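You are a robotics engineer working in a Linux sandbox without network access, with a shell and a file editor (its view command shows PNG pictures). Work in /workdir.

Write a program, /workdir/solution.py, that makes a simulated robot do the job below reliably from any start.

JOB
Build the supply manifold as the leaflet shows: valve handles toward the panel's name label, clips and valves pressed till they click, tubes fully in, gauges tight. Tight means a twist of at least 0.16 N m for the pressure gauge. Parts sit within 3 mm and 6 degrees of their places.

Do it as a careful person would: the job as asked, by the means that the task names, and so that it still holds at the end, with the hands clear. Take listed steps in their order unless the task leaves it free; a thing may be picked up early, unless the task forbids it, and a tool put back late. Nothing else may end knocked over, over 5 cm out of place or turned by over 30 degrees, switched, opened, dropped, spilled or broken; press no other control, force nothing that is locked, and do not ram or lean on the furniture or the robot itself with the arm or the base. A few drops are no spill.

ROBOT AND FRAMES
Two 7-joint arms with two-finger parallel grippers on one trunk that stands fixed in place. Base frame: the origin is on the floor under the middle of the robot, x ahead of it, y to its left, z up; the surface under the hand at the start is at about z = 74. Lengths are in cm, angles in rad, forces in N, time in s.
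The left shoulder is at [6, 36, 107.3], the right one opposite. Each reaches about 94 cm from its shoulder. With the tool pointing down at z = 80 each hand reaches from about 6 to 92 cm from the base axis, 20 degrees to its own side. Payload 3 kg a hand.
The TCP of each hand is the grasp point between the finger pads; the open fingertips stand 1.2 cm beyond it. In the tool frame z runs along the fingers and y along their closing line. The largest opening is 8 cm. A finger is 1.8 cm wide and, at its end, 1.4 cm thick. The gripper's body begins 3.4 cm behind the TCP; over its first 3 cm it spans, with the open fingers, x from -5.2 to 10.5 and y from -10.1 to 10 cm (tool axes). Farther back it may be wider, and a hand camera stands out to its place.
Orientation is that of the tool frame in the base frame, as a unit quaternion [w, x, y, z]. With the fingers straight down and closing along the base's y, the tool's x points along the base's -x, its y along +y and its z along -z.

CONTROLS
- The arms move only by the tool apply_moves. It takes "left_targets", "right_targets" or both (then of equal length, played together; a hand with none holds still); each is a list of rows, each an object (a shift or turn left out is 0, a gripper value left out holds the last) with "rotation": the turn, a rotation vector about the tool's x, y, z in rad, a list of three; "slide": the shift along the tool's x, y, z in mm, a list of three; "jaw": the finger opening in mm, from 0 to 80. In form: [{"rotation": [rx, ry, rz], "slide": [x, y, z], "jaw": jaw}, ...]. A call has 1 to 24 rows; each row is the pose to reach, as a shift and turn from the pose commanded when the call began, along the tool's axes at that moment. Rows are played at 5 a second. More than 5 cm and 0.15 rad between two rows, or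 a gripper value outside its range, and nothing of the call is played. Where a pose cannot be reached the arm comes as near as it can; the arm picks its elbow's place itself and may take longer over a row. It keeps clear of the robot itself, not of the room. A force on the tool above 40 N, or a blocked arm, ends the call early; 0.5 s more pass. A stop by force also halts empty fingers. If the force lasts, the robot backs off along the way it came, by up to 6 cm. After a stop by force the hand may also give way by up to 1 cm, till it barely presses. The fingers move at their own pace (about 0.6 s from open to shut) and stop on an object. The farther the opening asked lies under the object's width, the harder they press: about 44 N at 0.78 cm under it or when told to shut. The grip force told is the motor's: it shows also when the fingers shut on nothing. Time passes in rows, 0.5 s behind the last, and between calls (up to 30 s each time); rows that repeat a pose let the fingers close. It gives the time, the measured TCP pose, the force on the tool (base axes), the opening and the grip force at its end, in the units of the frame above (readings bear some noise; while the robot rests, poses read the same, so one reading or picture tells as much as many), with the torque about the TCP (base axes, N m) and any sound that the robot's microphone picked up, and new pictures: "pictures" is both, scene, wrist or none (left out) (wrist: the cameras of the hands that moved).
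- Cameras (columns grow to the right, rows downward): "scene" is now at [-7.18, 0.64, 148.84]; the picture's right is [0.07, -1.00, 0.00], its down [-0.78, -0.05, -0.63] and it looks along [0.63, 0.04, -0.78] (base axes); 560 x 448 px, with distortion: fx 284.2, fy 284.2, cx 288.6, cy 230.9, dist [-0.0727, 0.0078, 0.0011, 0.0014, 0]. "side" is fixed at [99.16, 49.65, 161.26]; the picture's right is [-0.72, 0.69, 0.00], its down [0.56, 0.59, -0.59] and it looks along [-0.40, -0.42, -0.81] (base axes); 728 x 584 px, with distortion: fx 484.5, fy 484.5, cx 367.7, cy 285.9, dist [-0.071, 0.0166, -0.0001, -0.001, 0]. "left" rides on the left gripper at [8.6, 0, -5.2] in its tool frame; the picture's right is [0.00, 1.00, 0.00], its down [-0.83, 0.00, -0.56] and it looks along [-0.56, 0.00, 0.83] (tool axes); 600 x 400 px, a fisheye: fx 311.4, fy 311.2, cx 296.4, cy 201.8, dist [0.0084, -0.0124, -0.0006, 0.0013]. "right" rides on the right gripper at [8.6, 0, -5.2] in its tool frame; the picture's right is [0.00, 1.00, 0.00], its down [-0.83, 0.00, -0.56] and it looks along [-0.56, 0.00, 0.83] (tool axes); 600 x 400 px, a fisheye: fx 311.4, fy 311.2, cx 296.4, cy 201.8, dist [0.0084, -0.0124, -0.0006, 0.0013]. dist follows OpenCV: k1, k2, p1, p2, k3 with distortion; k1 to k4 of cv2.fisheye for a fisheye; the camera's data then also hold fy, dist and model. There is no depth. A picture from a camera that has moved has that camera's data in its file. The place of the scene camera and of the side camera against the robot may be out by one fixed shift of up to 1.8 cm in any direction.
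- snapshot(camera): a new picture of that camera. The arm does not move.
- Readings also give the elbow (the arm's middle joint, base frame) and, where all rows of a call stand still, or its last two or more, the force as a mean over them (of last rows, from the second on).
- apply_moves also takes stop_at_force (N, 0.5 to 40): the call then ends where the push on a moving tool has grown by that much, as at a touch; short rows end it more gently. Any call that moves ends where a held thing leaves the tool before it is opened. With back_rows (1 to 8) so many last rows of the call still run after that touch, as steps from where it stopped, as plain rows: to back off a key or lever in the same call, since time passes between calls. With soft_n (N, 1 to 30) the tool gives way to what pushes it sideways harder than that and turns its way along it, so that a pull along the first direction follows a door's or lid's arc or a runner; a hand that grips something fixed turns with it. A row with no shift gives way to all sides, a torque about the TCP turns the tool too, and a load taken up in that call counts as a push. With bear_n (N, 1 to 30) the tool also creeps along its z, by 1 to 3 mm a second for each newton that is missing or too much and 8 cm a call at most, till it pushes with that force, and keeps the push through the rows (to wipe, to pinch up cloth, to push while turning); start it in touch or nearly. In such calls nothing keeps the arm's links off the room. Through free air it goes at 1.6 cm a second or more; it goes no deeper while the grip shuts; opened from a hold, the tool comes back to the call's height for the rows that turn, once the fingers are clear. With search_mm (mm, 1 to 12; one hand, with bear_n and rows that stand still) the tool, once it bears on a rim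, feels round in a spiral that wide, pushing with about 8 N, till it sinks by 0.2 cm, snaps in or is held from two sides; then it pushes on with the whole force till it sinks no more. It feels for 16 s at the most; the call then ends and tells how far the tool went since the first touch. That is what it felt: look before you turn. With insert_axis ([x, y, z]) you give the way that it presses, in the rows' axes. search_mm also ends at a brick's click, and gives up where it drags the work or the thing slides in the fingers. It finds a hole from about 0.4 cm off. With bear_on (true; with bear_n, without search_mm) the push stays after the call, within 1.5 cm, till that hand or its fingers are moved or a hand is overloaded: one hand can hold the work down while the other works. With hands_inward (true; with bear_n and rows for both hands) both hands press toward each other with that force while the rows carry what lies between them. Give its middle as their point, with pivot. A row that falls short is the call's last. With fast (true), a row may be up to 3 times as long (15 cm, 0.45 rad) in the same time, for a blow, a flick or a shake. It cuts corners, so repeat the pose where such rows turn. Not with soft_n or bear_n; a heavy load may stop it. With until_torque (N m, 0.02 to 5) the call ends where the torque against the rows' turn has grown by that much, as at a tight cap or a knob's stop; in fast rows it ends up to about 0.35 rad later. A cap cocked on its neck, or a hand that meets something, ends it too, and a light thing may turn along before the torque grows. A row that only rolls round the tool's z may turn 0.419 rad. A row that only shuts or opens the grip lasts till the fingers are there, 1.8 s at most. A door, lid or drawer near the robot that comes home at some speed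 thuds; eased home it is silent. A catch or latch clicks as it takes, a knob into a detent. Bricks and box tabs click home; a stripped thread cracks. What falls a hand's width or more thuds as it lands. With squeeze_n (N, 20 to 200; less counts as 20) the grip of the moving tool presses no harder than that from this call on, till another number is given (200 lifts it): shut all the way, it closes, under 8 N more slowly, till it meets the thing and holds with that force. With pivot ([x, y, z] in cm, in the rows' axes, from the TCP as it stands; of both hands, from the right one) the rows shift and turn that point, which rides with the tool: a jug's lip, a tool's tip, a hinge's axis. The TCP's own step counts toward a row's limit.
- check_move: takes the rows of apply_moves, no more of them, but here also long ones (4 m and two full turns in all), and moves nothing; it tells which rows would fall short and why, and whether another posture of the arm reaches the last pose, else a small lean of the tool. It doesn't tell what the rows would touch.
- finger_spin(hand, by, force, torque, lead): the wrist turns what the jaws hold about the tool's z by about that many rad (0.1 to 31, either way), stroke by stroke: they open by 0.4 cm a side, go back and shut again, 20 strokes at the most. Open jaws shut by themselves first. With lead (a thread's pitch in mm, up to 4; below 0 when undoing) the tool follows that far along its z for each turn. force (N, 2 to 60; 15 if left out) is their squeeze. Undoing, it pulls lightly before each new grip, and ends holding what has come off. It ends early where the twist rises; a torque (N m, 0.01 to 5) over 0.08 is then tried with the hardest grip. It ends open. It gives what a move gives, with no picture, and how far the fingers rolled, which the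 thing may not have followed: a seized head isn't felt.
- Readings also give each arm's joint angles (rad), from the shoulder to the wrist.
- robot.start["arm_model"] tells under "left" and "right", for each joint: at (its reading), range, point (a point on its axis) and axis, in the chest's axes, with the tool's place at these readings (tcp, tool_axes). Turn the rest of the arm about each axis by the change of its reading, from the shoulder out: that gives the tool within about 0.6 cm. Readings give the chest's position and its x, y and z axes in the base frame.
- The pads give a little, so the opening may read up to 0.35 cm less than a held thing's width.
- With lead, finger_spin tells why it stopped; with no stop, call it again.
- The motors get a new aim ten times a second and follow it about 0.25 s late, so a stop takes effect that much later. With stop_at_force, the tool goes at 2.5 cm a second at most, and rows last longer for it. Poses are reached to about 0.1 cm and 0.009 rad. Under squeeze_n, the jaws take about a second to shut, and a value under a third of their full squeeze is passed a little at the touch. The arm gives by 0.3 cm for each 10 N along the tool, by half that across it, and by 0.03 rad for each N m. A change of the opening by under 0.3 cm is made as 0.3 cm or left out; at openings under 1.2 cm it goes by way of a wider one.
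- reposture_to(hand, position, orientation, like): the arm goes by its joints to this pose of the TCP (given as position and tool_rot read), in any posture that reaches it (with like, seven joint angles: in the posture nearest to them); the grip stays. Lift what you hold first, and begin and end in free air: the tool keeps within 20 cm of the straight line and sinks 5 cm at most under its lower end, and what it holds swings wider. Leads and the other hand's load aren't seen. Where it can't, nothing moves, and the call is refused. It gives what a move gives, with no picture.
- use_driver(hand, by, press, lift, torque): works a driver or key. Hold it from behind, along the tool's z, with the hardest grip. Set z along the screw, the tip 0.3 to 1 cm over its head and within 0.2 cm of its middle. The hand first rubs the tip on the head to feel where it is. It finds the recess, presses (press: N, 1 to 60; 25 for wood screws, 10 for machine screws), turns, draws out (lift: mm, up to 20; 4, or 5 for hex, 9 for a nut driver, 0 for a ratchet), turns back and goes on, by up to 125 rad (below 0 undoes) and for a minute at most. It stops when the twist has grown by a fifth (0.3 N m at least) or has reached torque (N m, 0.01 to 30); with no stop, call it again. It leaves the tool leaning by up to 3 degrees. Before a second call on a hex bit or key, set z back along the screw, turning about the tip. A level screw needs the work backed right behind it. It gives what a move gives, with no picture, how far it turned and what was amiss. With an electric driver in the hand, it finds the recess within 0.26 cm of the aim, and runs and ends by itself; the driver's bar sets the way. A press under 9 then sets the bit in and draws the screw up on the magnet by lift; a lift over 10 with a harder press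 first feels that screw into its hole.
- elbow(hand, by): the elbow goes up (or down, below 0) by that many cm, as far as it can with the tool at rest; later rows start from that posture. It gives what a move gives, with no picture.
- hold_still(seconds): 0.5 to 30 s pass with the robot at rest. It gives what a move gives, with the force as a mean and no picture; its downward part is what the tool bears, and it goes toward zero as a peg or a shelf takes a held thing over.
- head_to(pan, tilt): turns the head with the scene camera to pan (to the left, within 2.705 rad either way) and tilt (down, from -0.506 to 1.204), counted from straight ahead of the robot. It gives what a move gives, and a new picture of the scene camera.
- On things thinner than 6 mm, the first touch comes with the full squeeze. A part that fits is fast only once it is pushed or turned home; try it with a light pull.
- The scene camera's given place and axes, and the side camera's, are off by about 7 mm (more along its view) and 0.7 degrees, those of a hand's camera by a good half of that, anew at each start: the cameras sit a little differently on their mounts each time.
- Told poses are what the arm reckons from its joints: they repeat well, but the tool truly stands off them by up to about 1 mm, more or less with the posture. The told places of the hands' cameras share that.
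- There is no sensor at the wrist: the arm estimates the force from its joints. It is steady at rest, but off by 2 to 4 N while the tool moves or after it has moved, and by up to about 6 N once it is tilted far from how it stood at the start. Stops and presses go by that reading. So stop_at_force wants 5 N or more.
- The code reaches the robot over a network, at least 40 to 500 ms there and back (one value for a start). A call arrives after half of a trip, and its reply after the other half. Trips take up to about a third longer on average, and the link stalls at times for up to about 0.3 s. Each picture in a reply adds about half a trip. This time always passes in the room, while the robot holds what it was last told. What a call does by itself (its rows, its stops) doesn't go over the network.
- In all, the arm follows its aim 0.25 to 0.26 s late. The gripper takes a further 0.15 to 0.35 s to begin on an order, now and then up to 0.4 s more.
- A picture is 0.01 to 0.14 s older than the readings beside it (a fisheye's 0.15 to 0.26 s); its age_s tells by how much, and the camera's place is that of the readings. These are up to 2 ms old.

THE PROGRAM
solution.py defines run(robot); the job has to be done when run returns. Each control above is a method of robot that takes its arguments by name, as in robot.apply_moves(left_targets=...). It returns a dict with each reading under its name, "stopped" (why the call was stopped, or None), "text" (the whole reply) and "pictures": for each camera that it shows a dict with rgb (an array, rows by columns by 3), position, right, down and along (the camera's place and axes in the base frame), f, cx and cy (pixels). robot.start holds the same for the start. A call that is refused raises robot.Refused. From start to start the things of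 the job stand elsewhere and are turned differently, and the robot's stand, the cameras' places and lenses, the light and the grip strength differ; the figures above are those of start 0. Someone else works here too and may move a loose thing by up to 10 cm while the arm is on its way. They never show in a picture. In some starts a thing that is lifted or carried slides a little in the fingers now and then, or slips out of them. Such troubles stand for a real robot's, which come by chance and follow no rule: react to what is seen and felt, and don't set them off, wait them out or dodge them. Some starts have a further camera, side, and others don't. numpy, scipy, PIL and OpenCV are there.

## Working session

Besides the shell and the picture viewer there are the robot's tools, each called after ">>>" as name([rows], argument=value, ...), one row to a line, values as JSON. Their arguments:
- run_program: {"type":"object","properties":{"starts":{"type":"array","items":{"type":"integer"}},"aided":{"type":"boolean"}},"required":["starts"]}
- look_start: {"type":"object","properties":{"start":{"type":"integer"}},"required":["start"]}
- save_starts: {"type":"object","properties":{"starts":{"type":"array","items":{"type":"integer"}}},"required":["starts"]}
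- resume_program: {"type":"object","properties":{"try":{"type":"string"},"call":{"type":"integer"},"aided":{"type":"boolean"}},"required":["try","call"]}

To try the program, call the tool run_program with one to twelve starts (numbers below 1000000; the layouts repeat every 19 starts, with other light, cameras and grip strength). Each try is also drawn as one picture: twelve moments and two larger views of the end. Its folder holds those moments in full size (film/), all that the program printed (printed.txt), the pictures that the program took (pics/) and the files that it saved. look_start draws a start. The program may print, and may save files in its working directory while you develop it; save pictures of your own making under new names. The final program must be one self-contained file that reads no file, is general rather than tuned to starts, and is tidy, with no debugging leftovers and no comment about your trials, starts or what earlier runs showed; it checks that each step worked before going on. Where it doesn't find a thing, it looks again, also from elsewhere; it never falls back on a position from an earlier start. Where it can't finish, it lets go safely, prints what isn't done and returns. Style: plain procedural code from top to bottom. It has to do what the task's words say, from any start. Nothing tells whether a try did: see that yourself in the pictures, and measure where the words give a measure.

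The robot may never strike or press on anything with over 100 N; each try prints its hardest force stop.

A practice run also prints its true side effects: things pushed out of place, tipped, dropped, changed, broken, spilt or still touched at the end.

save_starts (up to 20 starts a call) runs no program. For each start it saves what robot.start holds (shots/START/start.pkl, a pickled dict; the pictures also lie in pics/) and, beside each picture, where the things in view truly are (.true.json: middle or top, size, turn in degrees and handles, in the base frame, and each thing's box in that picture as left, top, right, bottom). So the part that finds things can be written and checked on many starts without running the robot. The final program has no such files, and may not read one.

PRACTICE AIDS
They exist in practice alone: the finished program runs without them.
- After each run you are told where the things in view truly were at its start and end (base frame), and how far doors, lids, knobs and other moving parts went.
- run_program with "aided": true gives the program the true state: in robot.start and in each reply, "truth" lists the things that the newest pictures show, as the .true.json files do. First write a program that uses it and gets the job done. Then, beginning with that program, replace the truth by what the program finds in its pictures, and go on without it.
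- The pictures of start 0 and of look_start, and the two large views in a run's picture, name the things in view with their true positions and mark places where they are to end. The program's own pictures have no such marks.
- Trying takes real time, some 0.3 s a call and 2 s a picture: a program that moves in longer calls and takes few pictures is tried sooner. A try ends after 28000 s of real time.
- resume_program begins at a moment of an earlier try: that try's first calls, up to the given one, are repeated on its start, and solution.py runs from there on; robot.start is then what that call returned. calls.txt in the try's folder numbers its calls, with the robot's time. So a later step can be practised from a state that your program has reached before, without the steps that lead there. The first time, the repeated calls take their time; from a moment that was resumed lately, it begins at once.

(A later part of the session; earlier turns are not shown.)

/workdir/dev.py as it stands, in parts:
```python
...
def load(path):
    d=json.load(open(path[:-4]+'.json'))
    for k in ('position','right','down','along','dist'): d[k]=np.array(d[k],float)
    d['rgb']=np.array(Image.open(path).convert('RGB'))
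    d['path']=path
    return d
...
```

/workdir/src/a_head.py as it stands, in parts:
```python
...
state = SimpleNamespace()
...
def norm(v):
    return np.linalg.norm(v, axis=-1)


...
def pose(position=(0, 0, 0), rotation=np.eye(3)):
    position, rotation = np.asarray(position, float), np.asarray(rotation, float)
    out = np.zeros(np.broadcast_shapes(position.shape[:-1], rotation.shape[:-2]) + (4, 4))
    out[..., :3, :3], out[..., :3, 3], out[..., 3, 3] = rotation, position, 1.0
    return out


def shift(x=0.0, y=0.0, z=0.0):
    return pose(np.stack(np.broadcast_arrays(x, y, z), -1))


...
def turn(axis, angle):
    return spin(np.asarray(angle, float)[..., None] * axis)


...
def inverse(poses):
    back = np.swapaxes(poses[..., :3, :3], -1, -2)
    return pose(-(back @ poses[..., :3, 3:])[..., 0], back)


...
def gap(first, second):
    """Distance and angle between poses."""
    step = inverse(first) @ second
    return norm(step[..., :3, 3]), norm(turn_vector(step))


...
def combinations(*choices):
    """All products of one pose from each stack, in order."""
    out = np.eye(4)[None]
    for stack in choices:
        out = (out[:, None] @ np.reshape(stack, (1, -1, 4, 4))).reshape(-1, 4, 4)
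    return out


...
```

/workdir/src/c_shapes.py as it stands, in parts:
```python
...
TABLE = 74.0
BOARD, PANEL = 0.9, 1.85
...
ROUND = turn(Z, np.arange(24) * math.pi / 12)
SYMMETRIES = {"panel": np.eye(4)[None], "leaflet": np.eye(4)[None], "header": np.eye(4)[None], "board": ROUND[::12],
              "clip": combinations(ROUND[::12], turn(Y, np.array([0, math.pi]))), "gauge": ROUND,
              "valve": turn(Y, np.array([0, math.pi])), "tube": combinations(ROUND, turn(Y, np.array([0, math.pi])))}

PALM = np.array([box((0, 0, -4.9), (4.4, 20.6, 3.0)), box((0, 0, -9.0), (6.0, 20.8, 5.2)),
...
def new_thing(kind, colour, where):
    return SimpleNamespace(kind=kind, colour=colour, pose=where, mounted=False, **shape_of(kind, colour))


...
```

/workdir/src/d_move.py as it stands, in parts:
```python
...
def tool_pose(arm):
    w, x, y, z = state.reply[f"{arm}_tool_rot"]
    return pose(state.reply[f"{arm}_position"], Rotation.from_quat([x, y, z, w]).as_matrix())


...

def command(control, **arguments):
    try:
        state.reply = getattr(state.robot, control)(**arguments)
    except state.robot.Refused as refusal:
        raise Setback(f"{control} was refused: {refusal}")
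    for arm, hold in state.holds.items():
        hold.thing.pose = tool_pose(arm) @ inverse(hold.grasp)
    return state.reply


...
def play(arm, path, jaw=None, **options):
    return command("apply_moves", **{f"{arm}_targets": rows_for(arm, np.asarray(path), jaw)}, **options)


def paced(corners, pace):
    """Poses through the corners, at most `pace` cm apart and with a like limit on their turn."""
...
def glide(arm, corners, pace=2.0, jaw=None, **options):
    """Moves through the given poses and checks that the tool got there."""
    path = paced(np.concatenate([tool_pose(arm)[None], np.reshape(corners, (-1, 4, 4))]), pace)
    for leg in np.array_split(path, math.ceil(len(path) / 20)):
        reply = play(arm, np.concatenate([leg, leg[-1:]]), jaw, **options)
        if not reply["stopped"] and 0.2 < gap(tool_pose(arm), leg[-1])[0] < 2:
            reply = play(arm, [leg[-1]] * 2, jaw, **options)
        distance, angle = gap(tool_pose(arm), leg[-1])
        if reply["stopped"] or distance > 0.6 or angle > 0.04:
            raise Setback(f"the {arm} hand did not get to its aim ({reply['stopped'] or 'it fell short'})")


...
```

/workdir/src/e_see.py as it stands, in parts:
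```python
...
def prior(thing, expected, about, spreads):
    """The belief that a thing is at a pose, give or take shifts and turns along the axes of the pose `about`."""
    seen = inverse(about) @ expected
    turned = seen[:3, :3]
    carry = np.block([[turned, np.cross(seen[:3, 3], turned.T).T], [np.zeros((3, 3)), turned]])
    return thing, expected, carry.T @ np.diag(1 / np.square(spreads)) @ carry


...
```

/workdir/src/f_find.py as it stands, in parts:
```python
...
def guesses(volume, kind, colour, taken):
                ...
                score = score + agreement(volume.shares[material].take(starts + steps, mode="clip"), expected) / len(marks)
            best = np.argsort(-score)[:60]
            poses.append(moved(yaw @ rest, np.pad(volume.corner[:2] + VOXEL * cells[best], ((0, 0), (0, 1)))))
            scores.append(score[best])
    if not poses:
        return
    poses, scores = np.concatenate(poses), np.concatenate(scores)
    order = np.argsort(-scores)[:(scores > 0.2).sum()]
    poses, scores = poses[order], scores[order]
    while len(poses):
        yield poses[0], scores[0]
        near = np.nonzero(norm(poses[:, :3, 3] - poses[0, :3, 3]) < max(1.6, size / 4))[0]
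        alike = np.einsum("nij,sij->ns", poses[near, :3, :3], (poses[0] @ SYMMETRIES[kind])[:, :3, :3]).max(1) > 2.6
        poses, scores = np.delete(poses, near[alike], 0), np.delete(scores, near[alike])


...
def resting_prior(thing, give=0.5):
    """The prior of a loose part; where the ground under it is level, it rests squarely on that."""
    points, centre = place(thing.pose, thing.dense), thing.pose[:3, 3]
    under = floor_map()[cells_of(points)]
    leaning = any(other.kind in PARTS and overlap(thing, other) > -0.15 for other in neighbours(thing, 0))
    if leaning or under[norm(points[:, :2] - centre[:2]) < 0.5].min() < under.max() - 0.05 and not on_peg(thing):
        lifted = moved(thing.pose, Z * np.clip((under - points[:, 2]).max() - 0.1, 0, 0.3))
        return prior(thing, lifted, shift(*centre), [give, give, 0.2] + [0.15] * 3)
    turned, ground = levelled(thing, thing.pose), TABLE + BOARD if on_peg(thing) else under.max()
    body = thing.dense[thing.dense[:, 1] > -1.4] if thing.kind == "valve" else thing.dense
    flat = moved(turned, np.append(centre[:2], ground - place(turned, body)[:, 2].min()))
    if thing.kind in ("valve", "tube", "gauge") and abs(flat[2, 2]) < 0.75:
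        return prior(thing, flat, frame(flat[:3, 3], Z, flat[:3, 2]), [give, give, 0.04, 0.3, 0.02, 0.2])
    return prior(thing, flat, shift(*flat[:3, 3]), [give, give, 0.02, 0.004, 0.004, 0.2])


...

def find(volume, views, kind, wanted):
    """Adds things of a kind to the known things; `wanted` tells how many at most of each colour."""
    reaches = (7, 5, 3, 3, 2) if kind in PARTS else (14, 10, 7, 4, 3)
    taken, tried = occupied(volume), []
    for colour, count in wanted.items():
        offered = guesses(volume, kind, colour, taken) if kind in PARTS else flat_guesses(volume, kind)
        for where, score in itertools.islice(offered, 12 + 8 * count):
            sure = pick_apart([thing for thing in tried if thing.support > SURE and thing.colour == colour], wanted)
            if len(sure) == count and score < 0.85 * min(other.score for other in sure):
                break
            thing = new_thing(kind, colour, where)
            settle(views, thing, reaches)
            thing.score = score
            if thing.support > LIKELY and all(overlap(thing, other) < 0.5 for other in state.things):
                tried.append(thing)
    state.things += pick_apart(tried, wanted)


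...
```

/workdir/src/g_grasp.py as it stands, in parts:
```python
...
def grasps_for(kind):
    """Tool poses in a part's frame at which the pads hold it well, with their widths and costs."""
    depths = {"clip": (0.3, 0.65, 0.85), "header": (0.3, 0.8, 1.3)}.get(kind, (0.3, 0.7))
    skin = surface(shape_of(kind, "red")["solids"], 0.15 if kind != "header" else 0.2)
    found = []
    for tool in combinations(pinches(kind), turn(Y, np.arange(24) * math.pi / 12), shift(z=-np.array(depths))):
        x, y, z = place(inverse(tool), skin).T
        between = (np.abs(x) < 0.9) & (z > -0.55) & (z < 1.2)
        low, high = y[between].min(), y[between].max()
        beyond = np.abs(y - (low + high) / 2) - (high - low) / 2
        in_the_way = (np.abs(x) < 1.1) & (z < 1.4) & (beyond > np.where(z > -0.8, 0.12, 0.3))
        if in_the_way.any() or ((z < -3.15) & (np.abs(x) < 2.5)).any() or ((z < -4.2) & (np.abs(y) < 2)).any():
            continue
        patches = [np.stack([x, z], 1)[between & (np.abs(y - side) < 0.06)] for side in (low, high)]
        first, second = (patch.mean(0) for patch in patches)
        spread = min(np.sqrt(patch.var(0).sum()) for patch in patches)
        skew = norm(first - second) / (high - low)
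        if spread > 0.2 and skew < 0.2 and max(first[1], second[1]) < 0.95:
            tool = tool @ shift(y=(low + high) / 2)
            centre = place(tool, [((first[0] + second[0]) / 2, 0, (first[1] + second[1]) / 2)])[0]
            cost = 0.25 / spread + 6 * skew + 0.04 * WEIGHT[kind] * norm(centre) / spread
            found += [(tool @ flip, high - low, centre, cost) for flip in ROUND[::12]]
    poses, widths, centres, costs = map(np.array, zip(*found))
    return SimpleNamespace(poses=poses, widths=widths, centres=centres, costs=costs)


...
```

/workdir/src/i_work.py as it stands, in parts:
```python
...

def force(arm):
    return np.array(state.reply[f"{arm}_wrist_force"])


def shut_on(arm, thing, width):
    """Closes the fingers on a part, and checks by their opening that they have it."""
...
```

View /workdir/start0/pics/000_side.png

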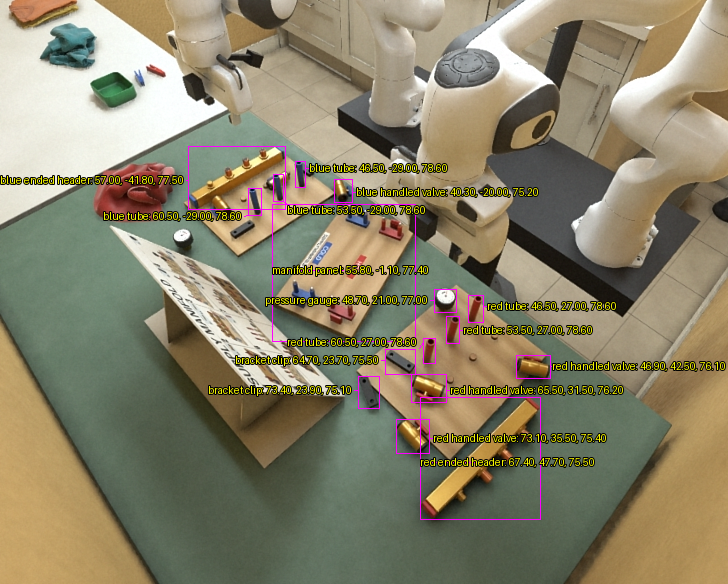

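```bash
cd /workdir && ls v; grep -v '^  #' runs/016_start16/log.txt | cut -c1-260 | sed -n 1,140p
```

```text
a.png
b.png
survey: cpu 24 lacking {}
   leaflet None [80.59  7.87 74.3 ] r[-0.3 29.8  0.9] 0.00
   panel None [66.5   9.66 74.13] r[ -0.1   0.1 -92.1] 0.87
   board None [ 61.89 -22.96  73.96] r[ -0.   -0.1 -87. ] 0.62
   board None [62.23 41.61 74.01] r[  0.1  -0.  -89.3] 0.57
   header red [60.54 54.12 76.33] r[ -1.9  21.7 170.6] 0.71
   header blue [ 55.55 -35.23  76.34] r[ -0.   -0.  172.1] 0.61
   tube blue [ 58.21 -19.16  78.62] r[ -0.1  -0.1 129.6] 0.92
   tube red [65.82 37.68 78.66] r[ -0.   -0.  129.6] 0.88
   tube red [58.81 37.61 78.64] r[ -0.    0.1 129.6] 0.87
   tube blue [ 51.22 -19.53  78.63] r[ -0.1   0.  129.6] 0.85
   tube blue [ 65.2  -18.8   78.63] r[ -0.1  -0.1 158.4] 0.81
   tube red [51.8  37.53 78.65] r[  0.1   0.  158.4] 0.79
   gauge None [ 72.87 -18.2   77.  ] r[ -0.1   0.5 -46.4] 0.79
   gauge None [76.14 45.02 77.04] r[ -0.5   0.3 -81.3] 0.74
   valve blue [ 56.36 -26.25  76.24] r[ 46.8  77.4 -16.7] 0.74
   valve red [68.16 47.1  76.25] r[12.7 90.5 18.9] 0.72
   valve blue [ 67.84 -23.01  76.29] r[ 51.2  77.7 -45.5] 0.71
   valve blue [ 47.24 -15.28  76.22] r[-85.9  70.  103.7] 0.67
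   valve red [76.9  37.9  76.24] r[ 81.1  49.2 -58.6] 0.67
   valve red [47.62 38.72 76.25] r[24.7 84.7  6.4] 0.63
   clip None [ 61.24 -12.19  75.44] r[-0.   0.  19.9] 0.91
   clip None [ 71.1  -11.07  75.45] r[-0.   0.  82.6] 0.92
   clip None [69.21 30.22 75.47] r[ 0.   0.1 74.8] 0.91
   clip None [49.53 27.97 74.59] r[   0.    -0.  -101.1] 0.79
 mounts ['[-0.02  0.68  0.82] r[ 0.   0.5 -0.2]', '[ 0.38  0.16 -0.41] r[0.  0.6 0.3]', '[0. 0. 0.] r[0. 0. 0.]']
== checkpoint 67
plan_step: 0.3s cost 3.0 header at [60.54 54.12 76.33] r[ -1.9  21.7 170.6] left w2.90 grasp [-0.3  0.   1.3] r[180.   0.   0.] lean 14 way None mounting True goal [71.5   9.48 78.25] r[ -0.1   0.1 -92.1]
astray: h0.64/201 t0.93/35 t0.92/38 t0.80/39 g0.10/1 g0.78/40 v0.80/61 v0.60/36 v0.59/23 c0.42/1 c0.61/15 c0.58/12 | [ 0.05  0.14 -0.17] r[ 2.3 -0.6 -0.2]
astray: h0.71/183 t0.89/36 t0.94/29 t0.64/10 g0.85/13 v0.68/16 v0.19/4 v0.37/8 c0.62/18 | [-0.07 -0.09  0.16] r[-2.4  0.6  0.2]
fit_held: header sup 0.71 moved in tool [-0.15  0.11 -0.02] r[-0.7 -0.2 -0. ] now [60.73 54.3  80.24] r[ -2.3  20.6 170.7]
pick: DONE
fit_panel: sup 0.82/158 moved [-0.08 -0.02 -0.07] r[ 0.1  0.  -0.1]
fit_held: header sup 0.64 moved in tool [-0.06 -0.09 -0.03] r[-0.   0.1  0.1] now [71.65  9.57 85.29] r[ -0.3   0.4 -92.1]
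fit_panel: sup 0.80/146 moved [ 0.02 -0.01 -0.01] r[ 0. -0. -0.]
fit_held: header sup 0.67 moved in tool [-0.   -0.02  0.07] r[-0.   0.2  0. ] now [71.44  9.55 82.62] r[ -0.1  -0.2 -92.2]
line_up: DONE
fit_held: header sup 0.64 moved in tool [ 0.03  0.01 -0.03] r[ 1.6 -0.3 -0. ] now [71.54  9.57 78.3 ] r[  1.3  -1.  -92.1]
fit_panel: sup 0.85/240 moved [0.01 0.07 0.04] r[ 0.  -0.   0.1]
mount: DONE header off seat [0.17 0.03 0.2 ] r[ 0.1 -0.2 -0.1] in panel [0.17 5.03 4.33] r[ 0.1 -0.2 -0.1]
== checkpoint 87
plan_step: 0.1s cost 2.4 header at [ 55.55 -35.23  76.34] r[ -0.   -0.  172.1] right w2.90 grasp [-0.3  0.   1.3] r[180.   0.   0.] lean 0 way None mounting True goal [62.74  9.85 78.22] r[  0.   -0.  -92.2]
astray: h0.64/201 t0.94/39 t0.87/43 t0.96/34 g0.85/40 v0.79/88 v0.85/59 v0.87/44 c0.84/15 c0.81/17 | [ 0.19  0.07 -0.19] r[ 1.9 -0.6 -0. ]
astray: h0.76/187 t0.86/36 t0.77/22 t0.87/34 g0.84/32 v0.85/126 v0.90/59 c0.83/10 c0.88/16 | [-0.2  -0.07  0.26] r[-1.8  0.7  0.1]
fit_held: header sup 0.73 moved in tool [-0.18  0.01  0.1 ] r[-0.4 -0.   0.2] now [ 55.72 -35.26  80.33] r[ -0.2  -0.4 172. ]
pick: DONE
fit_panel: sup 0.94/85 moved [ 0.12 -0.13 -0.04] r[-0. -0.  0.]
fit_held: header sup 0.75 moved in tool [0.02 0.05 0.02] r[0.5 0.2 0. ] now [62.78  9.8  85.21] r[  0.4  -0.5 -92.3]
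fit_panel: sup 0.95/97 moved [ 0.01 -0.    0.  ] r[ 0.  -0.  -0.1]
fit_held: header sup 0.72 moved in tool [0.02 0.02 0.01] r[-0.3 -0.1  0. ] now [62.57  9.76 82.7 ] r[ -0.5   0.6 -92.3]
fit_panel: sup 0.90/118 moved [ 0.   -0.01  0.01] r[0.  0.  0.1]
fit_held: header sup 0.75 moved in tool [-0.01  0.01 -0.  ] r[-0.  0. -0.] now [62.58  9.72 82.71] r[  0.1  -0.  -91.8]
line_up: DONE
fit_held: header sup 0.77 moved in tool [-0.08 -0.03  0.01] r[-0.4  0.2 -0. ] now [62.6   9.82 78.26] r[ -0.2   0.5 -92. ]
fit_panel: sup 0.91/192 moved [-0.02  0.01  0.01] r[-0. -0. -0.]
mount: DONE header off seat [-0.08  0.03 -0.03] r[-0.   0.6  0.4] in panel [-0.08 -3.77  4.1 ] r[-0.   0.6  0.4]
== checkpoint 110
plan_step: 0.7s cost 1.6 clip at [69.21 30.22 75.47] r[ 0.   0.1 74.8] left w5.80 grasp [-0.    0.    0.85] r[180.   0.   0.] lean 0 way None mounting True goal [71.86 21.62 80.29] r[ -0.   -0.  -92.1]
astray: t0.73/60 t0.91/47 t0.25/1 t0.84/20 g0.65/2 v0.58/2 v0.82/48 v0.79/22 c0.31/0 c0.07/0 c0.87/43 c0.81/24 | [0.01 0.08 0.03] r[-0.  -0.1  0.3]
astray: t0.66/63 t0.00/0 v0.83/66 c0.76/70 c0.86/26 | [ 0.03 -0.05 -0.  ] r[ 0.  -0.1 -0.1]
fit_held: clip sup 0.67 moved in tool [0.02 0.03 0.08] r[0.6 0.6 0.6] now [69.27 30.22 79.47] r[ 0.8 -0.2 74.5]
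pick: DONE
fit_panel: sup 0.77/229 moved [-0.15  0.11  0.  ] r[0.  0.1 0. ]
fit_held: clip sup 0.94 moved in tool [-0.02 -0.   -0.01] r[-0.1  0.3  0.1] now [71.84 21.55 84.41] r[  0.3  -0.1 -92.3]
fit_panel: sup 0.80/198 moved [-0.01  0.02 -0.  ] r[-0. -0.  0.]
fit_held: clip sup 0.95 moved in tool [-0.02  0.04  0.06] r[-0.2 -0.3 -0.5] now [71.99 21.84 81.89] r[  0.   -0.1 -91.8]
fit_panel: sup 0.77/198 moved [-0.01 -0.02  0.  ] r[ 0.   0.  -0.1]
fit_held: clip sup 0.95 moved in tool [ 0.   -0.   -0.01] r[ 0.1 -0.1  0.4] now [71.98 21.71 81.9 ] r[ -0.3   0.1 -92.2]
line_up: DONE
fit_held: clip sup 0.64 moved in tool [-0.   -0.   -0.01] r[ 0.1 -0.  -0.5] now [71.98 21.68 80.39] r[ -0.1   0.1 -91.9]
fit_panel: sup 0.75/274 moved [-0.   -0.02 -0.02] r[-0. -0. -0.]
mount: DONE clip off seat [0.04 0.   0.07] r[-0.2 -0.   0.3] in panel [-12.16   5.     6.3 ] r[-0.2 -0.   0.3]
== checkpoint 136
plan_step: 0.3s cost 1.7 clip at [49.53 27.97 74.59] r[   0.    -0.  -101.1] left w5.80 grasp [0.45 0.   0.85] r[180.   0.   0.] lean 0 way None mounting True goal [71.04 -2.61 80.27] r[  0.1   0.  -92.2]
astray: t0.74/3 t0.83/29 t0.87/43 g0.00/0 v0.00/0 v0.77/43 v0.74/77 c0.81/43 | [0.02 0.04 0.  ] r[ 0.   0.  -0.1]
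astray: t0.93/16 t0.65/22 v0.70/27 v0.75/63 c0.86/70 | [-0.03  0.03  0.01] r[-0.  -0.   0.4]
fit_held: clip sup 0.93 moved in tool [ 0.02 -0.    0.04] r[0.  0.8 0.4] now [49.51 27.98 78.62] r[  -1.    -0.9 -101.1]
pick: DONE
fit_panel: sup 0.79/137 moved [0.05 0.13 0.02] r[-0.  -0.1 -0. ]
fit_held: clip sup 0.92 moved in tool [0.09 0.   0.04] r[ 0.2 -1.3  0.2] now [70.98 -2.57 84.21] r[ -1.3  -0.5 -92.8]
fit_panel: sup 0.77/94 moved [ 0.01  0.02 -0.01] r[ 0.  -0.  -0.1]
fit_held: clip sup 0.94 moved in tool [0.02 0.   0.02] r[-0.  -0.1 -0.1] now [71.17 -2.62 81.85] r[  0.2   0.1 -91.8]
line_up: DONE
fit_held: clip sup 0.90 moved in tool [-0.  0. -0.] r[0.8 0.1 1.2] now [71.07 -2.77 80.35] r[ -0.6   0.2 -92.5]
fit_panel: sup 0.74/120 moved [-0.03 -0.04  0.01] r[-0.   0.   0.1]
mount: DONE clip off seat [ 0.02 -0.01  0.11] r[-0.4 -0.2  0.5] in panel [12.22  4.99  6.34] r[-0.4 -0.2  0.5]
== checkpoint 163
plan_step: 0.5s cost 5.6 clip at [ 61.24 -12.19  75.44] r[-0.   0.  19.9] right w1.80 grasp [-0.    0.    0.85] r[127.3 127.3   0. ] lean 0 way ('[-0.    0.    0.65] r[  0. 180.   0.]', 3.0) mounting True goal [63.29 22.09 80.29] r[ -0.   -0.  -92.2]
astray: t0.91/41 t0.85/42 t0.79/38 g0.79/57 v0.75/31 v0.68/34 v0.63/81 c0.89/42 c0.91/36 | [ 0.04 -0.08 -0.  ] r[ 0.  -0.   0.2]
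astray: t0.88/7 t0.77/42 t0.81/26 g0.77/32 v0.89/20 v0.77/23 v0.69/78 c0.91/67 c0.85/51 | [ 0.02 -0.01 -0.  ] r[ 0.1  0.1 -0.3]
fit_held: clip sup 0.81 moved in tool [-0.01  0.    0.09] r[0.1 0.  0.2] now [ 61.27 -12.3   79.43] r[ 0.   0.4 19.7]
pick: DONE
handover right [58.81 12.66 95.19] r[ 53.1 -82.5  71.6] take [ 0.    0.   -0.65] r[ 0. -0.  0.] 5.8 3.0391383
fit_held: clip sup 0.81 moved in tool [ 0.05 -0.06  0.05] r[ 0.4 -0.4  0.2] now [58.74 12.69 95.13] r[ 52.8 -82.5  71.4]
fit_held: clip sup 0.79 moved in tool [ 0.2  -0.06 -0.4 ] r[1.4 7.2 1.9] now [58.79 13.11 95.39] r[ 47.1 -77.6  75.4]
hand_over: DONE
fit_panel: sup 0.78/221 moved [-0.04 -0.04  0.01] r[-0.1  0.1  0.1]
fit_held: clip sup 0.81 moved in tool [ 0.19 -0.    0.21] r[-0.5 -0.8 -1.1] now [63.26 22.23 84.08] r[ -0.6  -1.1 -91.4]
fit_panel: sup 0.75/198 moved [ 0.01 -0.03 -0.01] r[ 0.  -0.  -0.1]
fit_held: clip sup 0.76 moved in tool [-0.07  0.02  0.07] r[ 0.  -1.4 -0.1] now [63.27 21.99 81.89] r[ -1.   -0.9 -92.1]
fit_panel: sup 0.75/199 moved [0.03 0.02 0.  ] r[-0.  0.  0.]
fit_held: clip sup 0.78 moved in tool [-0.   -0.01  0.  ] r[-0.1  0.8 -0. ] now [63.18 22.15 81.92] r[  0.6   0.7 -92. ]
fit_panel: sup 0.73/197 moved [ 0.   -0.01  0.01] r[ 0.  0. -0.]
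fit_held: clip sup 0.70 moved in tool [-0.03  0.02 -0.01] r[-0.1 -0.7 -0.3] now [63.23 22.06 81.93] r[ -0.3  -0.3 -91.7]
line_up: DONE
fit_held: clip sup 0.69 moved in tool [-0.21  0.09  0.14] r[-0.1 -3.5  0.1] now [63.16 22.08 80.47] r[ -3.1  -2.7 -91.9]
fit_panel: sup 0.82/335 moved [-0.02 -0.01 -0.02] r[ 0. -0.  0.]
mount: DONE clip off seat [ 0.06 -0.01  0.06] r[-0.1 -3.3  0.2] in panel [-12.14  -3.81   6.29] r[-0.1 -3.3  0.2]
== checkpoint 206
plan_step: 0.2s cost 2.4 clip at [ 71.1  -11.07  75.45] r[-0.   0.  82.6] right w5.80 grasp [-0.    0.    0.85] r[  0. 180.   0.] lean 0 way None mounting True goal [62.28 -2.29 80.29] r[ -0.    0.1 -92.2]
astray: t0.79/47 t0.17/0 t0.00/0 t0.84/17 t0.75/58 g0.77/84 v0.81/7 v0.57/62 v0.00/0 c0.98/41 | [-0.04  0.02  0.01] r[ 0.  -0.  -0.1]
astray: t0.33/4 t0.53/67 g0.77/115 v0.77/5 c0.98/66 | [0.01 0.03 0.03] r[-0.  -0.   0.1]
fit_held: clip sup 0.69 moved in tool [0.1  0.04 0.05] r[-0.4  1.1 -1. ] now [ 70.96 -11.09  79.44] r[-0.4  1.3 83.4]
pick: DONE
fit_panel: sup 0.91/216 moved [ 0.21 -0.08  0.  ] r[-0.  -0.1  0. ]
fit_held: clip sup 0.91 moved in tool [ 0.06  0.02 -0.01] r[ 0.1 -0.   0.6] now [62.25 -2.29 84.37] r[  0.3  -0.2 -92.4]
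fit_panel: sup 0.90/233 moved [-0.01  0.03 -0.  ] r[ 0.  0. -0.]
fit_held: clip sup 0.88 moved in tool [-0.01 -0.01 -0.02] r[0.5 0.4 0.6] now [62.18 -2.5  81.91] r[ -0.2  -0.5 -92.9]
line_up: DONE
fit_held: clip sup 0.80 moved in tool [0.06 0.01 0.03] r[ 0.4 -3.9  1.2] now [62.22 -2.43 80.37] r[  3.5   1.8 -94.3]
fit_panel: sup 0.90/329 moved [-0.02 -0.   -0.01] r[ 0.  0. -0.]
mount: DONE clip off seat [-0.06 -0.    0.06] r[ 0.8  3.2 -1.3] in panel [12.14 -3.8   6.29] r[ 0.8  3.2 -1.3]
== checkpoint 229
plan_step: 1.5s cost 6.8 valve at [47.62 38.72 76.25] r[24.7 84.7  6.4] left w2.60 grasp [-0.59  0.34 -2.68] r[ 19.6  73.2 -25.6] lean 19 way ('[-0.  -0.  -0.3] r[  0.   0. -75.]', 2.1) mounting True goal [71.4   6.85 83.26] r[ -0.    0.  -92.1]
astray: t0.88/13 t0.91/21 t0.90/28 t0.26/1 t0.72/11 t0.90/37 g0.71/13 v0.67/9 v0.74/33 v0.58/11 v0.36/4 v0.40/3 v0.73/89 | [ 0.02  0.03 -0.  ] r[-0.4  2.8 -0.2]
astray: t0.14/1 t0.85/10 t0.92/22 t0.69/13 t0.94/32 g0.05/0 v0.57/10 v0.74/23 v0.67/106 | [-0.12  0.07  0.15] r[ 1.7 -1.   0.3]
fit_held: valve sup 0.61 moved in tool [0.12 0.08 0.01] r[-2.8  1.   2.4] now [47.45 38.93 80.31] r[29.8 86.2  8. ]
pick: DONE
handover left [58.24 12.57 92.22] r[ 37.8  28.7 -66.2] take [ 0.  -0.   0.7] r[-109.6  142.8   -0. ] 2.759171738751532 2.256926
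fit_held: valve sup 0.60 moved in tool [-0.1   0.01  0.06] r[ 5.7  0.2 -1. ] now [58.19 12.56 92.38] r[ 37.2  30.  -71.5]
fit_held: valve sup 0.72 moved in tool [ 0.03  0.03 -0.04] r[1.7 0.1 1.6] now [58.15 12.59 92.45] r[ 35.5  29.4 -73.1]
hand_over: DONE
fit_panel: sup 0.88/156 moved [-0.07  0.04 -0.02] r[0. 0. 0.]
astray: h0.65/166 | [-0.    0.06 -0.09] r[ 0.3 -0.4  0.1]
fit_held: valve sup 0.72 moved in tool [0.06 0.02 0.02] r[ 0.  -0.3 -0.2] now [71.27  6.79 88.12] r[ -0.    0.  -92.1]
fit_panel: sup 0.81/117 moved [ 0.02 -0.01  0.02] r[ 0. -0.  0.]
astray: h0.63/147 | [ 0.05  0.03 -0.08] r[0.3 0.1 0.1]
fit_held: valve sup 0.74 moved in tool [-0.01 -0.   -0.03] r[0.1 0.1 0.1] now [71.45  6.96 85.48] r[ -0.    0.1 -92.3]
line_up: DONE
fit_held: valve sup 0.76 moved in tool [-0.03  0.01  0.02] r[-0.2 -1.2  0.3] now [71.39  6.98 83.21] r[  1.   -1.  -92.5]
```

```bash
cd /workdir && grep -n 'bear_n\|snap' runs/016_start16/log.txt runs/016_start11/log.txt | cut -c1-420
```

```text
runs/016_start16/log.txt:197:  #128 227.2 apply l 15r [0. 0. 0.] 0.0 j-1 {'bear_n': 30, 'insert_axis': [0.01, -0.01, 1.0]} -> p=[71.93, 21.7, 81.35] F=[-11.2, 1.09, 27.64] M=[0.51, 0.27, 0.08] o=5.74 g=41.7 | heard: snap
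runs/016_start16/log.txt:237:  #154 277.6 apply l 15r [0. 0. 0.] 0.0 j-1 {'bear_n': 10, 'insert_axis': [-0.01, -0.0, 1.0], 'search_mm': 4} -> p=[71.11, -2.43, 81.42] F=[-3.06, -0.07, 7.06] M=[0.04, -0.04, -0.1] o=5.74 g=42.4 | the left tool went since the first touch: [-0.04, -0.05, -0.65] / stopped in row 13 (left hand): it sank and bears again, or is held from two sides; the commanded pose is now the measured one
runs/016_start16/log.txt:238:  #155 281.3 apply l 15r [0. 0. 0.] 0.0 j-1 {'bear_n': 30, 'insert_axis': [-0.0, -0.01, 1.0]} -> p=[71.1, -2.45, 81.29] F=[-12.93, 7.26, 27.1] M=[0.1, 0.39, -0.1] o=5.74 g=41.9 | heard: snap
runs/016_start16/log.txt:302:  #197 361.4 apply l 15r [0. 0. 0.] 0.0 j-1 {'bear_n': 10, 'insert_axis': [0.1, -0.01, 1.0], 'search_mm': 4} -> p=[63.2, 22.03, 81.21] F=[-2.05, -1.1, 7.65] M=[0.03, 0.06, 0.01] o=5.74 g=41.7 | the left tool went since the first touch: [-0.09, 0.28, -0.88] / stopped in row 15 (left hand): it sank and bears again, or is held from two sides; the commanded pose is now the measured one
runs/016_start16/log.txt:303:  #198 365.1 apply l 15r [0. 0. 0.] 0.0 j-1 {'bear_n': 30, 'insert_axis': [0.09, -0.01, 1.0]} -> p=[63.22, 22.0, 81.16] F=[-11.51, 1.05, 27.68] M=[0.27, 0.35, -0.03] o=5.74 g=42.0 | 
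runs/016_start16/log.txt:340:  #221 402.0 apply r 15r [0. 0. 0.] 0.0 j-1 {'bear_n': 30, 'insert_axis': [0.02, -0.0, 1.0]} -> p=[62.3, -2.28, 81.28] F=[-9.57, -5.16, 27.73] M=[-0.09, -0.14, 0.11] o=5.74 g=42.3 | heard: snap
runs/016_start16/log.txt:395:  #256 468.3 apply r 15r [0. 0. 0.] 0.0 j-1 {'bear_n': 30, 'insert_axis': [-0.0, -0.03, 1.0]} -> p=[71.57, 6.98, 83.91] F=[-12.91, -6.0, 27.14] M=[-0.25, -0.22, 0.21] o=2.71 g=41.7 | 
runs/016_start16/log.txt:453:  #294 547.5 apply r 15r [0. 0. 0.] 0.0 j-1 {'bear_n': 30, 'insert_axis': [0.25, 0.0, 0.97]} -> p=[71.69, 12.46, 85.86] F=[-7.52, -5.61, 23.92] M=[0.21, -0.17, 0.16] o=2.53 g=41.7 | 
runs/016_start16/log.txt:454:  #295 548.7 apply r 2r [-1.6  0.2 -9.4] 0.0 j-1  -> p=[71.6, 12.37, 85.5] F=[-1.0, 0.5, 10.7] M=[0.16, -0.31, 0.13] o=2.53 g=42.2 | heard: snap
runs/016_start16/log.txt:512:  #333 629.4 apply r 15r [0. 0. 0.] 0.0 j-1 {'bear_n': 30, 'insert_axis': [-0.3, 0.0, 0.95]} -> p=[71.75, 17.77, 85.52] F=[-10.15, -4.48, 25.3] M=[0.09, -0.41, -0.01] o=2.55 g=42.0 | 
runs/016_start16/log.txt:562:  #364 685.4 apply l 15r [0. 0. 0.] 0.0 j-1 {'bear_n': 30, 'insert_axis': [0.02, 0.0, 1.0]} -> p=[71.54, 6.83, 88.69] F=[-6.12, 1.81, 27.32] M=[0.32, 0.12, -0.01] o=1.57 g=42.0 | 
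runs/016_start11/log.txt:216:  #139 225.2 apply l 15r [0. 0. 0.] 0.0 j-1 {'bear_n': 30, 'insert_axis': [0.01, 0.0, 1.0]} -> p=[45.88, 8.94, 81.27] F=[-11.25, 7.34, 27.91] M=[0.01, -0.08, 0.06] o=5.75 g=38.3 | heard: snap
runs/016_start11/log.txt:256:  #163 261.7 apply r 15r [0. 0. 0.] 0.0 j-1 {'bear_n': 30, 'insert_axis': [0.0, 0.0, 1.0]} -> p=[70.0, 2.98, 81.3] F=[-11.6, -8.75, 26.76] M=[0.22, 0.21, 0.02] o=1.7 g=38.3 | heard: snap
runs/016_start11/log.txt:339:  #216 354.1 apply r 15r [0. 0. 0.] 0.0 j-1 {'bear_n': 10, 'insert_axis': [0.02, 0.01, 1.0], 'search_mm': 4} -> p=[41.73, 0.54, 79.04] F=[-1.66, -1.36, 8.59] M=[0.26, -0.06, 0.07] o=5.78 g=38.0 | the right tool went since the first touch: [-0.56, -0.25, -1.58] / stops so far: 1, the hardest at 43 N / stopped in row 15 (right hand): it sank and bears again, or is held from two sides; the c
runs/016_start11/log.txt:340:  #217 357.7 apply r 15r [0. 0. 0.] 0.0 j-1 {'bear_n': 30, 'insert_axis': [0.03, 0.01, 1.0]} -> p=[41.79, 0.55, 79.05] F=[-7.85, -9.18, 28.12] M=[0.57, -0.03, 0.08] o=5.78 g=37.9 | stops so far: 1, the hardest at 43 N
runs/016_start11/log.txt:384:  #245 403.9 apply l 15r [0. 0. 0.] 0.0 j-1 {'bear_n': 30, 'insert_axis': [-0.0, 0.0, 1.0]} -> p=[67.91, -5.56, 81.29] F=[-11.48, 7.57, 26.84] M=[0.14, 0.27, -0.02] o=1.7 g=37.8 | heard: snap / stops so far: 1, the hardest at 43 N
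runs/016_start11/log.txt:538:  #345 583.9 apply r 15r [0. 0. 0.] 0.0 j-1 {'bear_n': 30, 'insert_axis': [0.0, -0.0, 1.0]} -> p=[60.65, 5.47, 85.4] F=[-7.92, -5.89, 27.75] M=[0.18, 0.19, 0.09] o=2.58 g=38.0 | stops so far: 2, the hardest at 43 N
runs/016_start11/log.txt:626:  #401 686.4 apply r 15r [0. 0. 0.] 0.0 j-1 {'bear_n': 30, 'insert_axis': [-0.0, 0.0, 1.0]} -> p=[55.43, 6.78, 85.51] F=[-5.99, -7.14, 26.19] M=[0.14, 0.07, 0.13] o=2.52 g=38.1 | heard: snap / stops so far: 2, the hardest at 43 N
runs/016_start11/log.txt:709:  #455 800.1 apply r 15r [0. 0. 0.] 0.0 j-1 {'bear_n': 30, 'insert_axis': [-0.03, 0.01, 1.0]} -> p=[50.1, 8.1, 85.36] F=[-8.08, -9.33, 26.48] M=[0.12, 0.29, 0.11] o=2.55 g=37.6 | heard: snap / stops so far: 2, the hardest at 43 N
runs/016_start11/log.txt:765:  #486 851.8 apply l 15r [0. 0. 0.] 0.0 j-1 {'bear_n': 10, 'insert_axis': [-0.0, -0.0, 1.0], 'search_mm': 4} -> p=[60.6, 5.04, 88.78] F=[-1.1, 0.16, 5.94] M=[0.13, -0.22, -0.01] o=1.6 g=38.1 | the left tool went since the first touch: [0.08, -0.28, -1.83] / stops so far: 2, the hardest at 43 N / stopped in row 15 (left hand): it sank and bears again, or is held from two sides; the command
runs/016_start11/log.txt:766:  #487 855.5 apply l 15r [0. 0. 0.] 0.0 j-1 {'bear_n': 30, 'insert_axis': [-0.0, -0.01, 1.0]} -> p=[60.78, 4.96, 88.76] F=[-6.92, 4.39, 26.89] M=[0.13, -0.1, -0.15] o=1.6 g=37.9 | stops so far: 2, the hardest at 43 N
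```

```bash
cd /workdir && grep -n -i 'spin\|rolled' runs/012_start3/printed.txt runs/011_start3/printed.txt runs/012_start3/calls.txt 2>/dev/null | cut -c1-700 | head; ls runs/012_start3; python3 - <<'E'
import json
t=json.load(open('shots/7/pics/000_scene.true.json'))
for x in t['things'][:16]: print({k:v for k,v in x.items() if k!='box'})
E
```

```text
runs/012_start3/printed.txt:6:spin: t=124.9 uvz=[ 7.98  5.03 10.24] F=[-0.69, 0.56, -1.43] M=[0.0, -0.05, -0.02] o=6.4 g=0.0 | fingers rolled: 12.008 / strokes: 5
runs/012_start3/printed.txt:7:{'stopped': None, 'clock': 124.9, 'fingers rolled': 12.008, 'strokes': 5}
runs/012_start3/printed.txt:8:spin: t=175.8 uvz=[ 7.93  4.99 10.09] F=[-0.68, 0.65, 1.23] M=[-0.03, -0.07, 0.14] o=6.29 g=0.0 | fingers rolled: 12.008 / strokes: 5
runs/012_start3/printed.txt:9:{'stopped': None, 'clock': 175.8, 'fingers rolled': 12.008, 'strokes': 5}
runs/012_start3/calls.txt:43:43 124.9 s finger_spin
runs/012_start3/calls.txt:44:44 175.8 s finger_spin
calls.txt
film
film.png
log.txt
pics
printed.txt
solution.py
{'name': 'manifold panel', 'centre': [72.0, -12.6, 77.4], 'size': [33.0, 19.0, 6.7], 'yaw': -88.0, 'tilt': 0, 'foot_top_z': [74.0, 80.7]}
{'name': 'red ended header', 'centre': [67.8, 33.6, 77.5], 'size': [28.0, 3.0, 5.3], 'yaw': -171.0, 'tilt': 0, 'foot_top_z': [74.9, 80.2]}
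{'name': 'red tube', 'centre': [55.7, 17.4, 78.6], 'size': [1.6, 1.6, 7.5], 'yaw': -82.0, 'tilt': 0, 'foot_top_z': [74.9, 82.4]}
{'name': 'red tube', 'centre': [62.7, 18.4, 78.6], 'size': [1.6, 1.6, 7.5], 'yaw': -82.0, 'tilt': 0, 'foot_top_z': [74.9, 82.4]}
{'name': 'red tube', 'centre': [69.6, 19.4, 78.6], 'size': [1.6, 1.6, 7.5], 'yaw': -82.0, 'tilt': 0, 'foot_top_z': [74.9, 82.4]}
{'name': 'blue ended header', 'centre': [62.0, -52.4, 77.5], 'size': [28.0, 3.0, 5.3], 'yaw': -171.0, 'tilt': 0, 'foot_top_z': [74.9, 80.2]}
{'name': 'blue tube', 'centre': [56.7, -41.0, 78.6], 'size': [1.6, 1.6, 7.5], 'yaw': -86.0, 'tilt': 0, 'foot_top_z': [74.9, 82.4]}
{'name': 'blue tube', 'centre': [63.7, -40.5, 78.6], 'size': [1.6, 1.6, 7.5], 'yaw': -86.0, 'tilt': 0, 'foot_top_z': [74.9, 82.4]}
{'name': 'blue tube', 'centre': [70.6, -40.0, 78.6], 'size': [1.6, 1.6, 7.5], 'yaw': -86.0, 'tilt': 0, 'foot_top_z': [74.9, 82.4]}
{'name': 'red handled valve', 'centre': [51.2, 9.4, 75.4], 'size': [2.8, 4.1, 5.9], 'yaw': 2.0, 'tilt': 90, 'foot_top_z': [74.0, 76.8]}
{'name': 'red handled valve', 'centre': [58.0, 11.8, 76.1], 'size': [2.8, 4.1, 5.9], 'yaw': 148.0, 'tilt': 90, 'foot_top_z': [74.1, 78.1]}
{'name': 'red handled valve', 'centre': [49.9, 20.9, 75.4], 'size': [2.8, 4.1, 5.9], 'yaw': 8.0, 'tilt': 90, 'foot_top_z': [74.0, 76.8]}
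{'name': 'pressure gauge', 'centre': [89.7, 15.2, 76.1], 'size': [4.2, 4.2, 4.3], 'yaw': -8.0, 'tilt': 180, 'foot_top_z': [74.0, 78.3]}
{'name': 'bracket clip', 'centre': [64.5, 12.7, 75.5], 'size': [1.8, 5.8, 1.2], 'yaw': -18.0, 'tilt': 0, 'foot_top_z': [74.9, 76.1]}
{'name': 'bracket clip', 'centre': [76.2, 19.0, 75.5], 'size': [1.8, 5.8, 1.2], 'yaw': 87.0, 'tilt': 0, 'foot_top_z': [74.9, 76.1]}
{'name': 'blue handled valve', 'centre': [53.4, -35.9, 76.1], 'size': [2.8, 4.1, 5.9], 'yaw': -150.0, 'tilt': 90, 'foot_top_z': [74.1, 78.1]}
```

```bash
cd /workdir && cp -r src src_016 && python3 - <<'E'
import re
def sub(f,a,b,n=1):
    s=open(f).read(); assert s.count(a)>=1,(f,a); assert n!=1 or s.count(a)==1,(f,a,s.count(a)); open(f,'w').write(s.replace(a,b))
# ---- shapes
f='src/c_shapes.py'
sub(f,'''SYMMETRIES = {"panel": np.eye(4)[None], "leaflet": np.eye(4)[None], "header": np.eye(4)[None], "board": ROUND[::12],
              "clip": combinations(ROUND[::12], turn(Y, np.array([0, math.pi]))), "gauge": ROUND,
              "valve": turn(Y, np.array([0, math.pi])), "tube": combinations(ROUND, turn(Y, np.array([0, math.pi])))}
''','''SYMMETRIES = {"header": ROUND[:1], "clip": ROUND[::12], "gauge": ROUND, "valve": ROUND[:1], "tube": ROUND}

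# These parts look alike either way up, but are made to go on one way only.
REVERSIBLE, FLIP = ("clip", "valve", "tube"), turn(Y, math.pi)


def either_way_up(kind):
    return np.array([np.eye(4), FLIP][:1 + (kind in REVERSIBLE)])

''')
sub(f,'''pose=where, mounted=False, **shape_of''','''pose=where, mounted=False, top_known=False,
                           **shape_of''')
# ---- move
f='src/d_move.py'
sub(f,'''    for arm, hold in state.holds.items():
        hold.thing.pose = tool_pose(arm) @ inverse(hold.grasp)
    return state.reply''','''    state.clicks += "snap" in state.reply["text"]
    for arm, hold in state.holds.items():
        hold.thing.pose = tool_pose(arm) @ inverse(hold.grasp)
    return state.reply''')
sub(f,'''def command(control''','''def force(arm):
    return np.array(state.reply[f"{arm}_wrist_force"])


def command(control''')
sub(f,'''    path = paced(np.concatenate([tool_pose(arm)[None], np.reshape(corners, (-1, 4, 4))]), pace)
    for leg in np.array_split(path, math.ceil(len(path) / 20)):
        reply = play(arm, np.concatenate([leg, leg[-1:]]), jaw, **options)
        if not reply["stopped"] and 0.2 < gap(tool_pose(arm), leg[-1])[0] < 2:
''','''    path = paced(np.concatenate([tool_pose(arm)[None], np.reshape(corners, (-1, 4, 4))]), pace)
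    for leg in np.array_split(path, math.ceil(len(path) / 20)):
        reply = play(arm, np.concatenate([leg, leg[-1:]]), jaw, **options)
        if not reply["stopped"] and norm(force(arm)) < 14 and 0.2 < gap(tool_pose(arm), leg[-1])[0] < 2:
''')
# ---- find
f='src/f_find.py'
sub(f,'''    poses, scores = poses[order], scores[order]
    while len(poses):''','''    poses, scores, twins = poses[order], scores[order], combinations(either_way_up(kind), SYMMETRIES[kind])
    while len(poses):''')
sub(f,'''(poses[0] @ SYMMETRIES[kind])[:, :3, :3]).max(1)''','''(poses[0] @ twins)[:, :3, :3]).max(1)''')
sub(f,'''    leaning = any(''','''    if under.max() > TABLE + PANEL + 0.3:
        return prior(thing, thing.pose, shift(*centre), [give, give, 0.1] + [0.05] * 3)
    leaning = any(''')
sub(f,'''def find(volume, views, kind, wanted):
    """Adds things of a kind to the known things; `wanted` tells how many at most of each colour."""''','''def find(volume, views, kind, wanted, hints=()):
    """Adds things of a kind to the known things; `wanted` tells how many at most of each colour."""''')
sub(f,'''        for where, score in itertools.islice(offered, 12 + 8 * count):''','''        for where, score in itertools.chain(((hint, 0.3) for hint in hints), itertools.islice(offered, 12 + 8 * count)):''')
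sub(f,'''            thing.score = score
''','''            thing.score = score
            if kind in REVERSIBLE and thing.pose[2, 2] < 0:
                thing.pose = thing.pose @ FLIP
''')
# ---- grasp
f='src/g_grasp.py'
sub(f,'''            found += [(tool @ flip, high - low, centre, cost) for flip in ROUND[::12]]
''','''            cost += 4 * (kind == "valve" and 3 < high - low < 5)
            found += [(way @ tool @ roll, high - low, way[:3, :3] @ centre, cost)
                      for way in either_way_up(kind) for roll in ROUND[::12]]
''')
E
grep -n "def force" src/*.py; sed -n 1,60p det.py
```

```text
src/d_move.py:85:def force(arm):
src/i_work.py:13:def force(arm):
from lib import *
def detect(n):
    views=open_run(n); t=time.time()
    state.things=find_leaflet(state.scene)
    vol=evidence(views)
    find(vol,views,'panel',{None:1}); panel=state.things[-1]
    refine(views,[panel],(),(10,8,6,4,3),[flat_prior(panel)],True)
    leaf=state.things[0]; leaf.score=1; leaf.support,leaf.border=support(refine(best_views(views,leaf,10),[leaf],[panel],(16,12,8,5,3)))
    vol=evidence(views)
    for kind,w in (('board',{None:2}),('header',dict(red=1,blue=1)),('tube',dict(red=3,blue=3)),('gauge',{None:2}),('valve',dict(red=3,blue=3)),('clip',{None:4})):
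        find(vol,views,kind,w)
    refine(views,state.things[1:],state.things[:1],(3,2),[flat_prior(t) for t in state.things if t.kind in('board','panel')],True)
    pickle.dump(([v.nudge for v in views],[(x.kind,x.colour,x.pose,x.score,x.support) for x in state.things],state.mount),open(f'det/{n}.pkl','wb'))
    return time.time()-t
def loaded(n):
    views=open_run(n); nud,th,state.mount=pickle.load(open(f'det/{n}.pkl','rb'))
    for v,k in zip(views,nud): v.nudge=k
    state.things=[]
    for k,c,p,sc,su in th:
        t=new_thing(k,c,p); t.score,t.support=sc,su; state.things.append(t)
    return views
def report(n):
    nud,th,mount=pickle.load(open(f'det/{n}.pkl','rb')); out=[]; worst=0
    for t in truth_of(n):
        kind=[k for k in SHAPES if k in t['name']][0]; col=t['name'].split()[0]; col=col if col in ROW else None
        off={'panel':(0,0,3.35),'header':(0,0,1.15),'valve':(0,-0.65,0)}.get(kind,(0,0,0))
        c=[x for x in th if x[0]==kind and x[1]==col]
        if not c: out.append('MISSING '+t['name']); continue
        d=[place(x[2],[off])[0]-t['centre'] for x in c]; k=np.argmin(norm(np.array(d))); tilt=math.degrees(math.acos(np.clip(c[k][2][2,2],-1,1)))
        dt=min(abs(tilt-t['tilt']),abs(180-tilt-t['tilt']) if kind in('valve','clip','tube') else 999)
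        if norm(d[k])>0.3 or dt>4: out.append(f"{t['name']} {np.round(d[k],1)} tilt {tilt:.0f}/{t['tilt']}")
        else: worst=max(worst,norm(d[k]))
    low=' '.join(f'{x[0]}:{x[4]:.2f}' for x in th if x[4]<0.6)
    leaf=th[0][2]
    print(n,len(th),f'w{worst:.2f} leaf z{leaf[2,3]-74:.1f}',low,'|',' ; '.join(out))
if __name__=='__main__':
    for n in map(int,sys.argv[1:]): detect(n)
```

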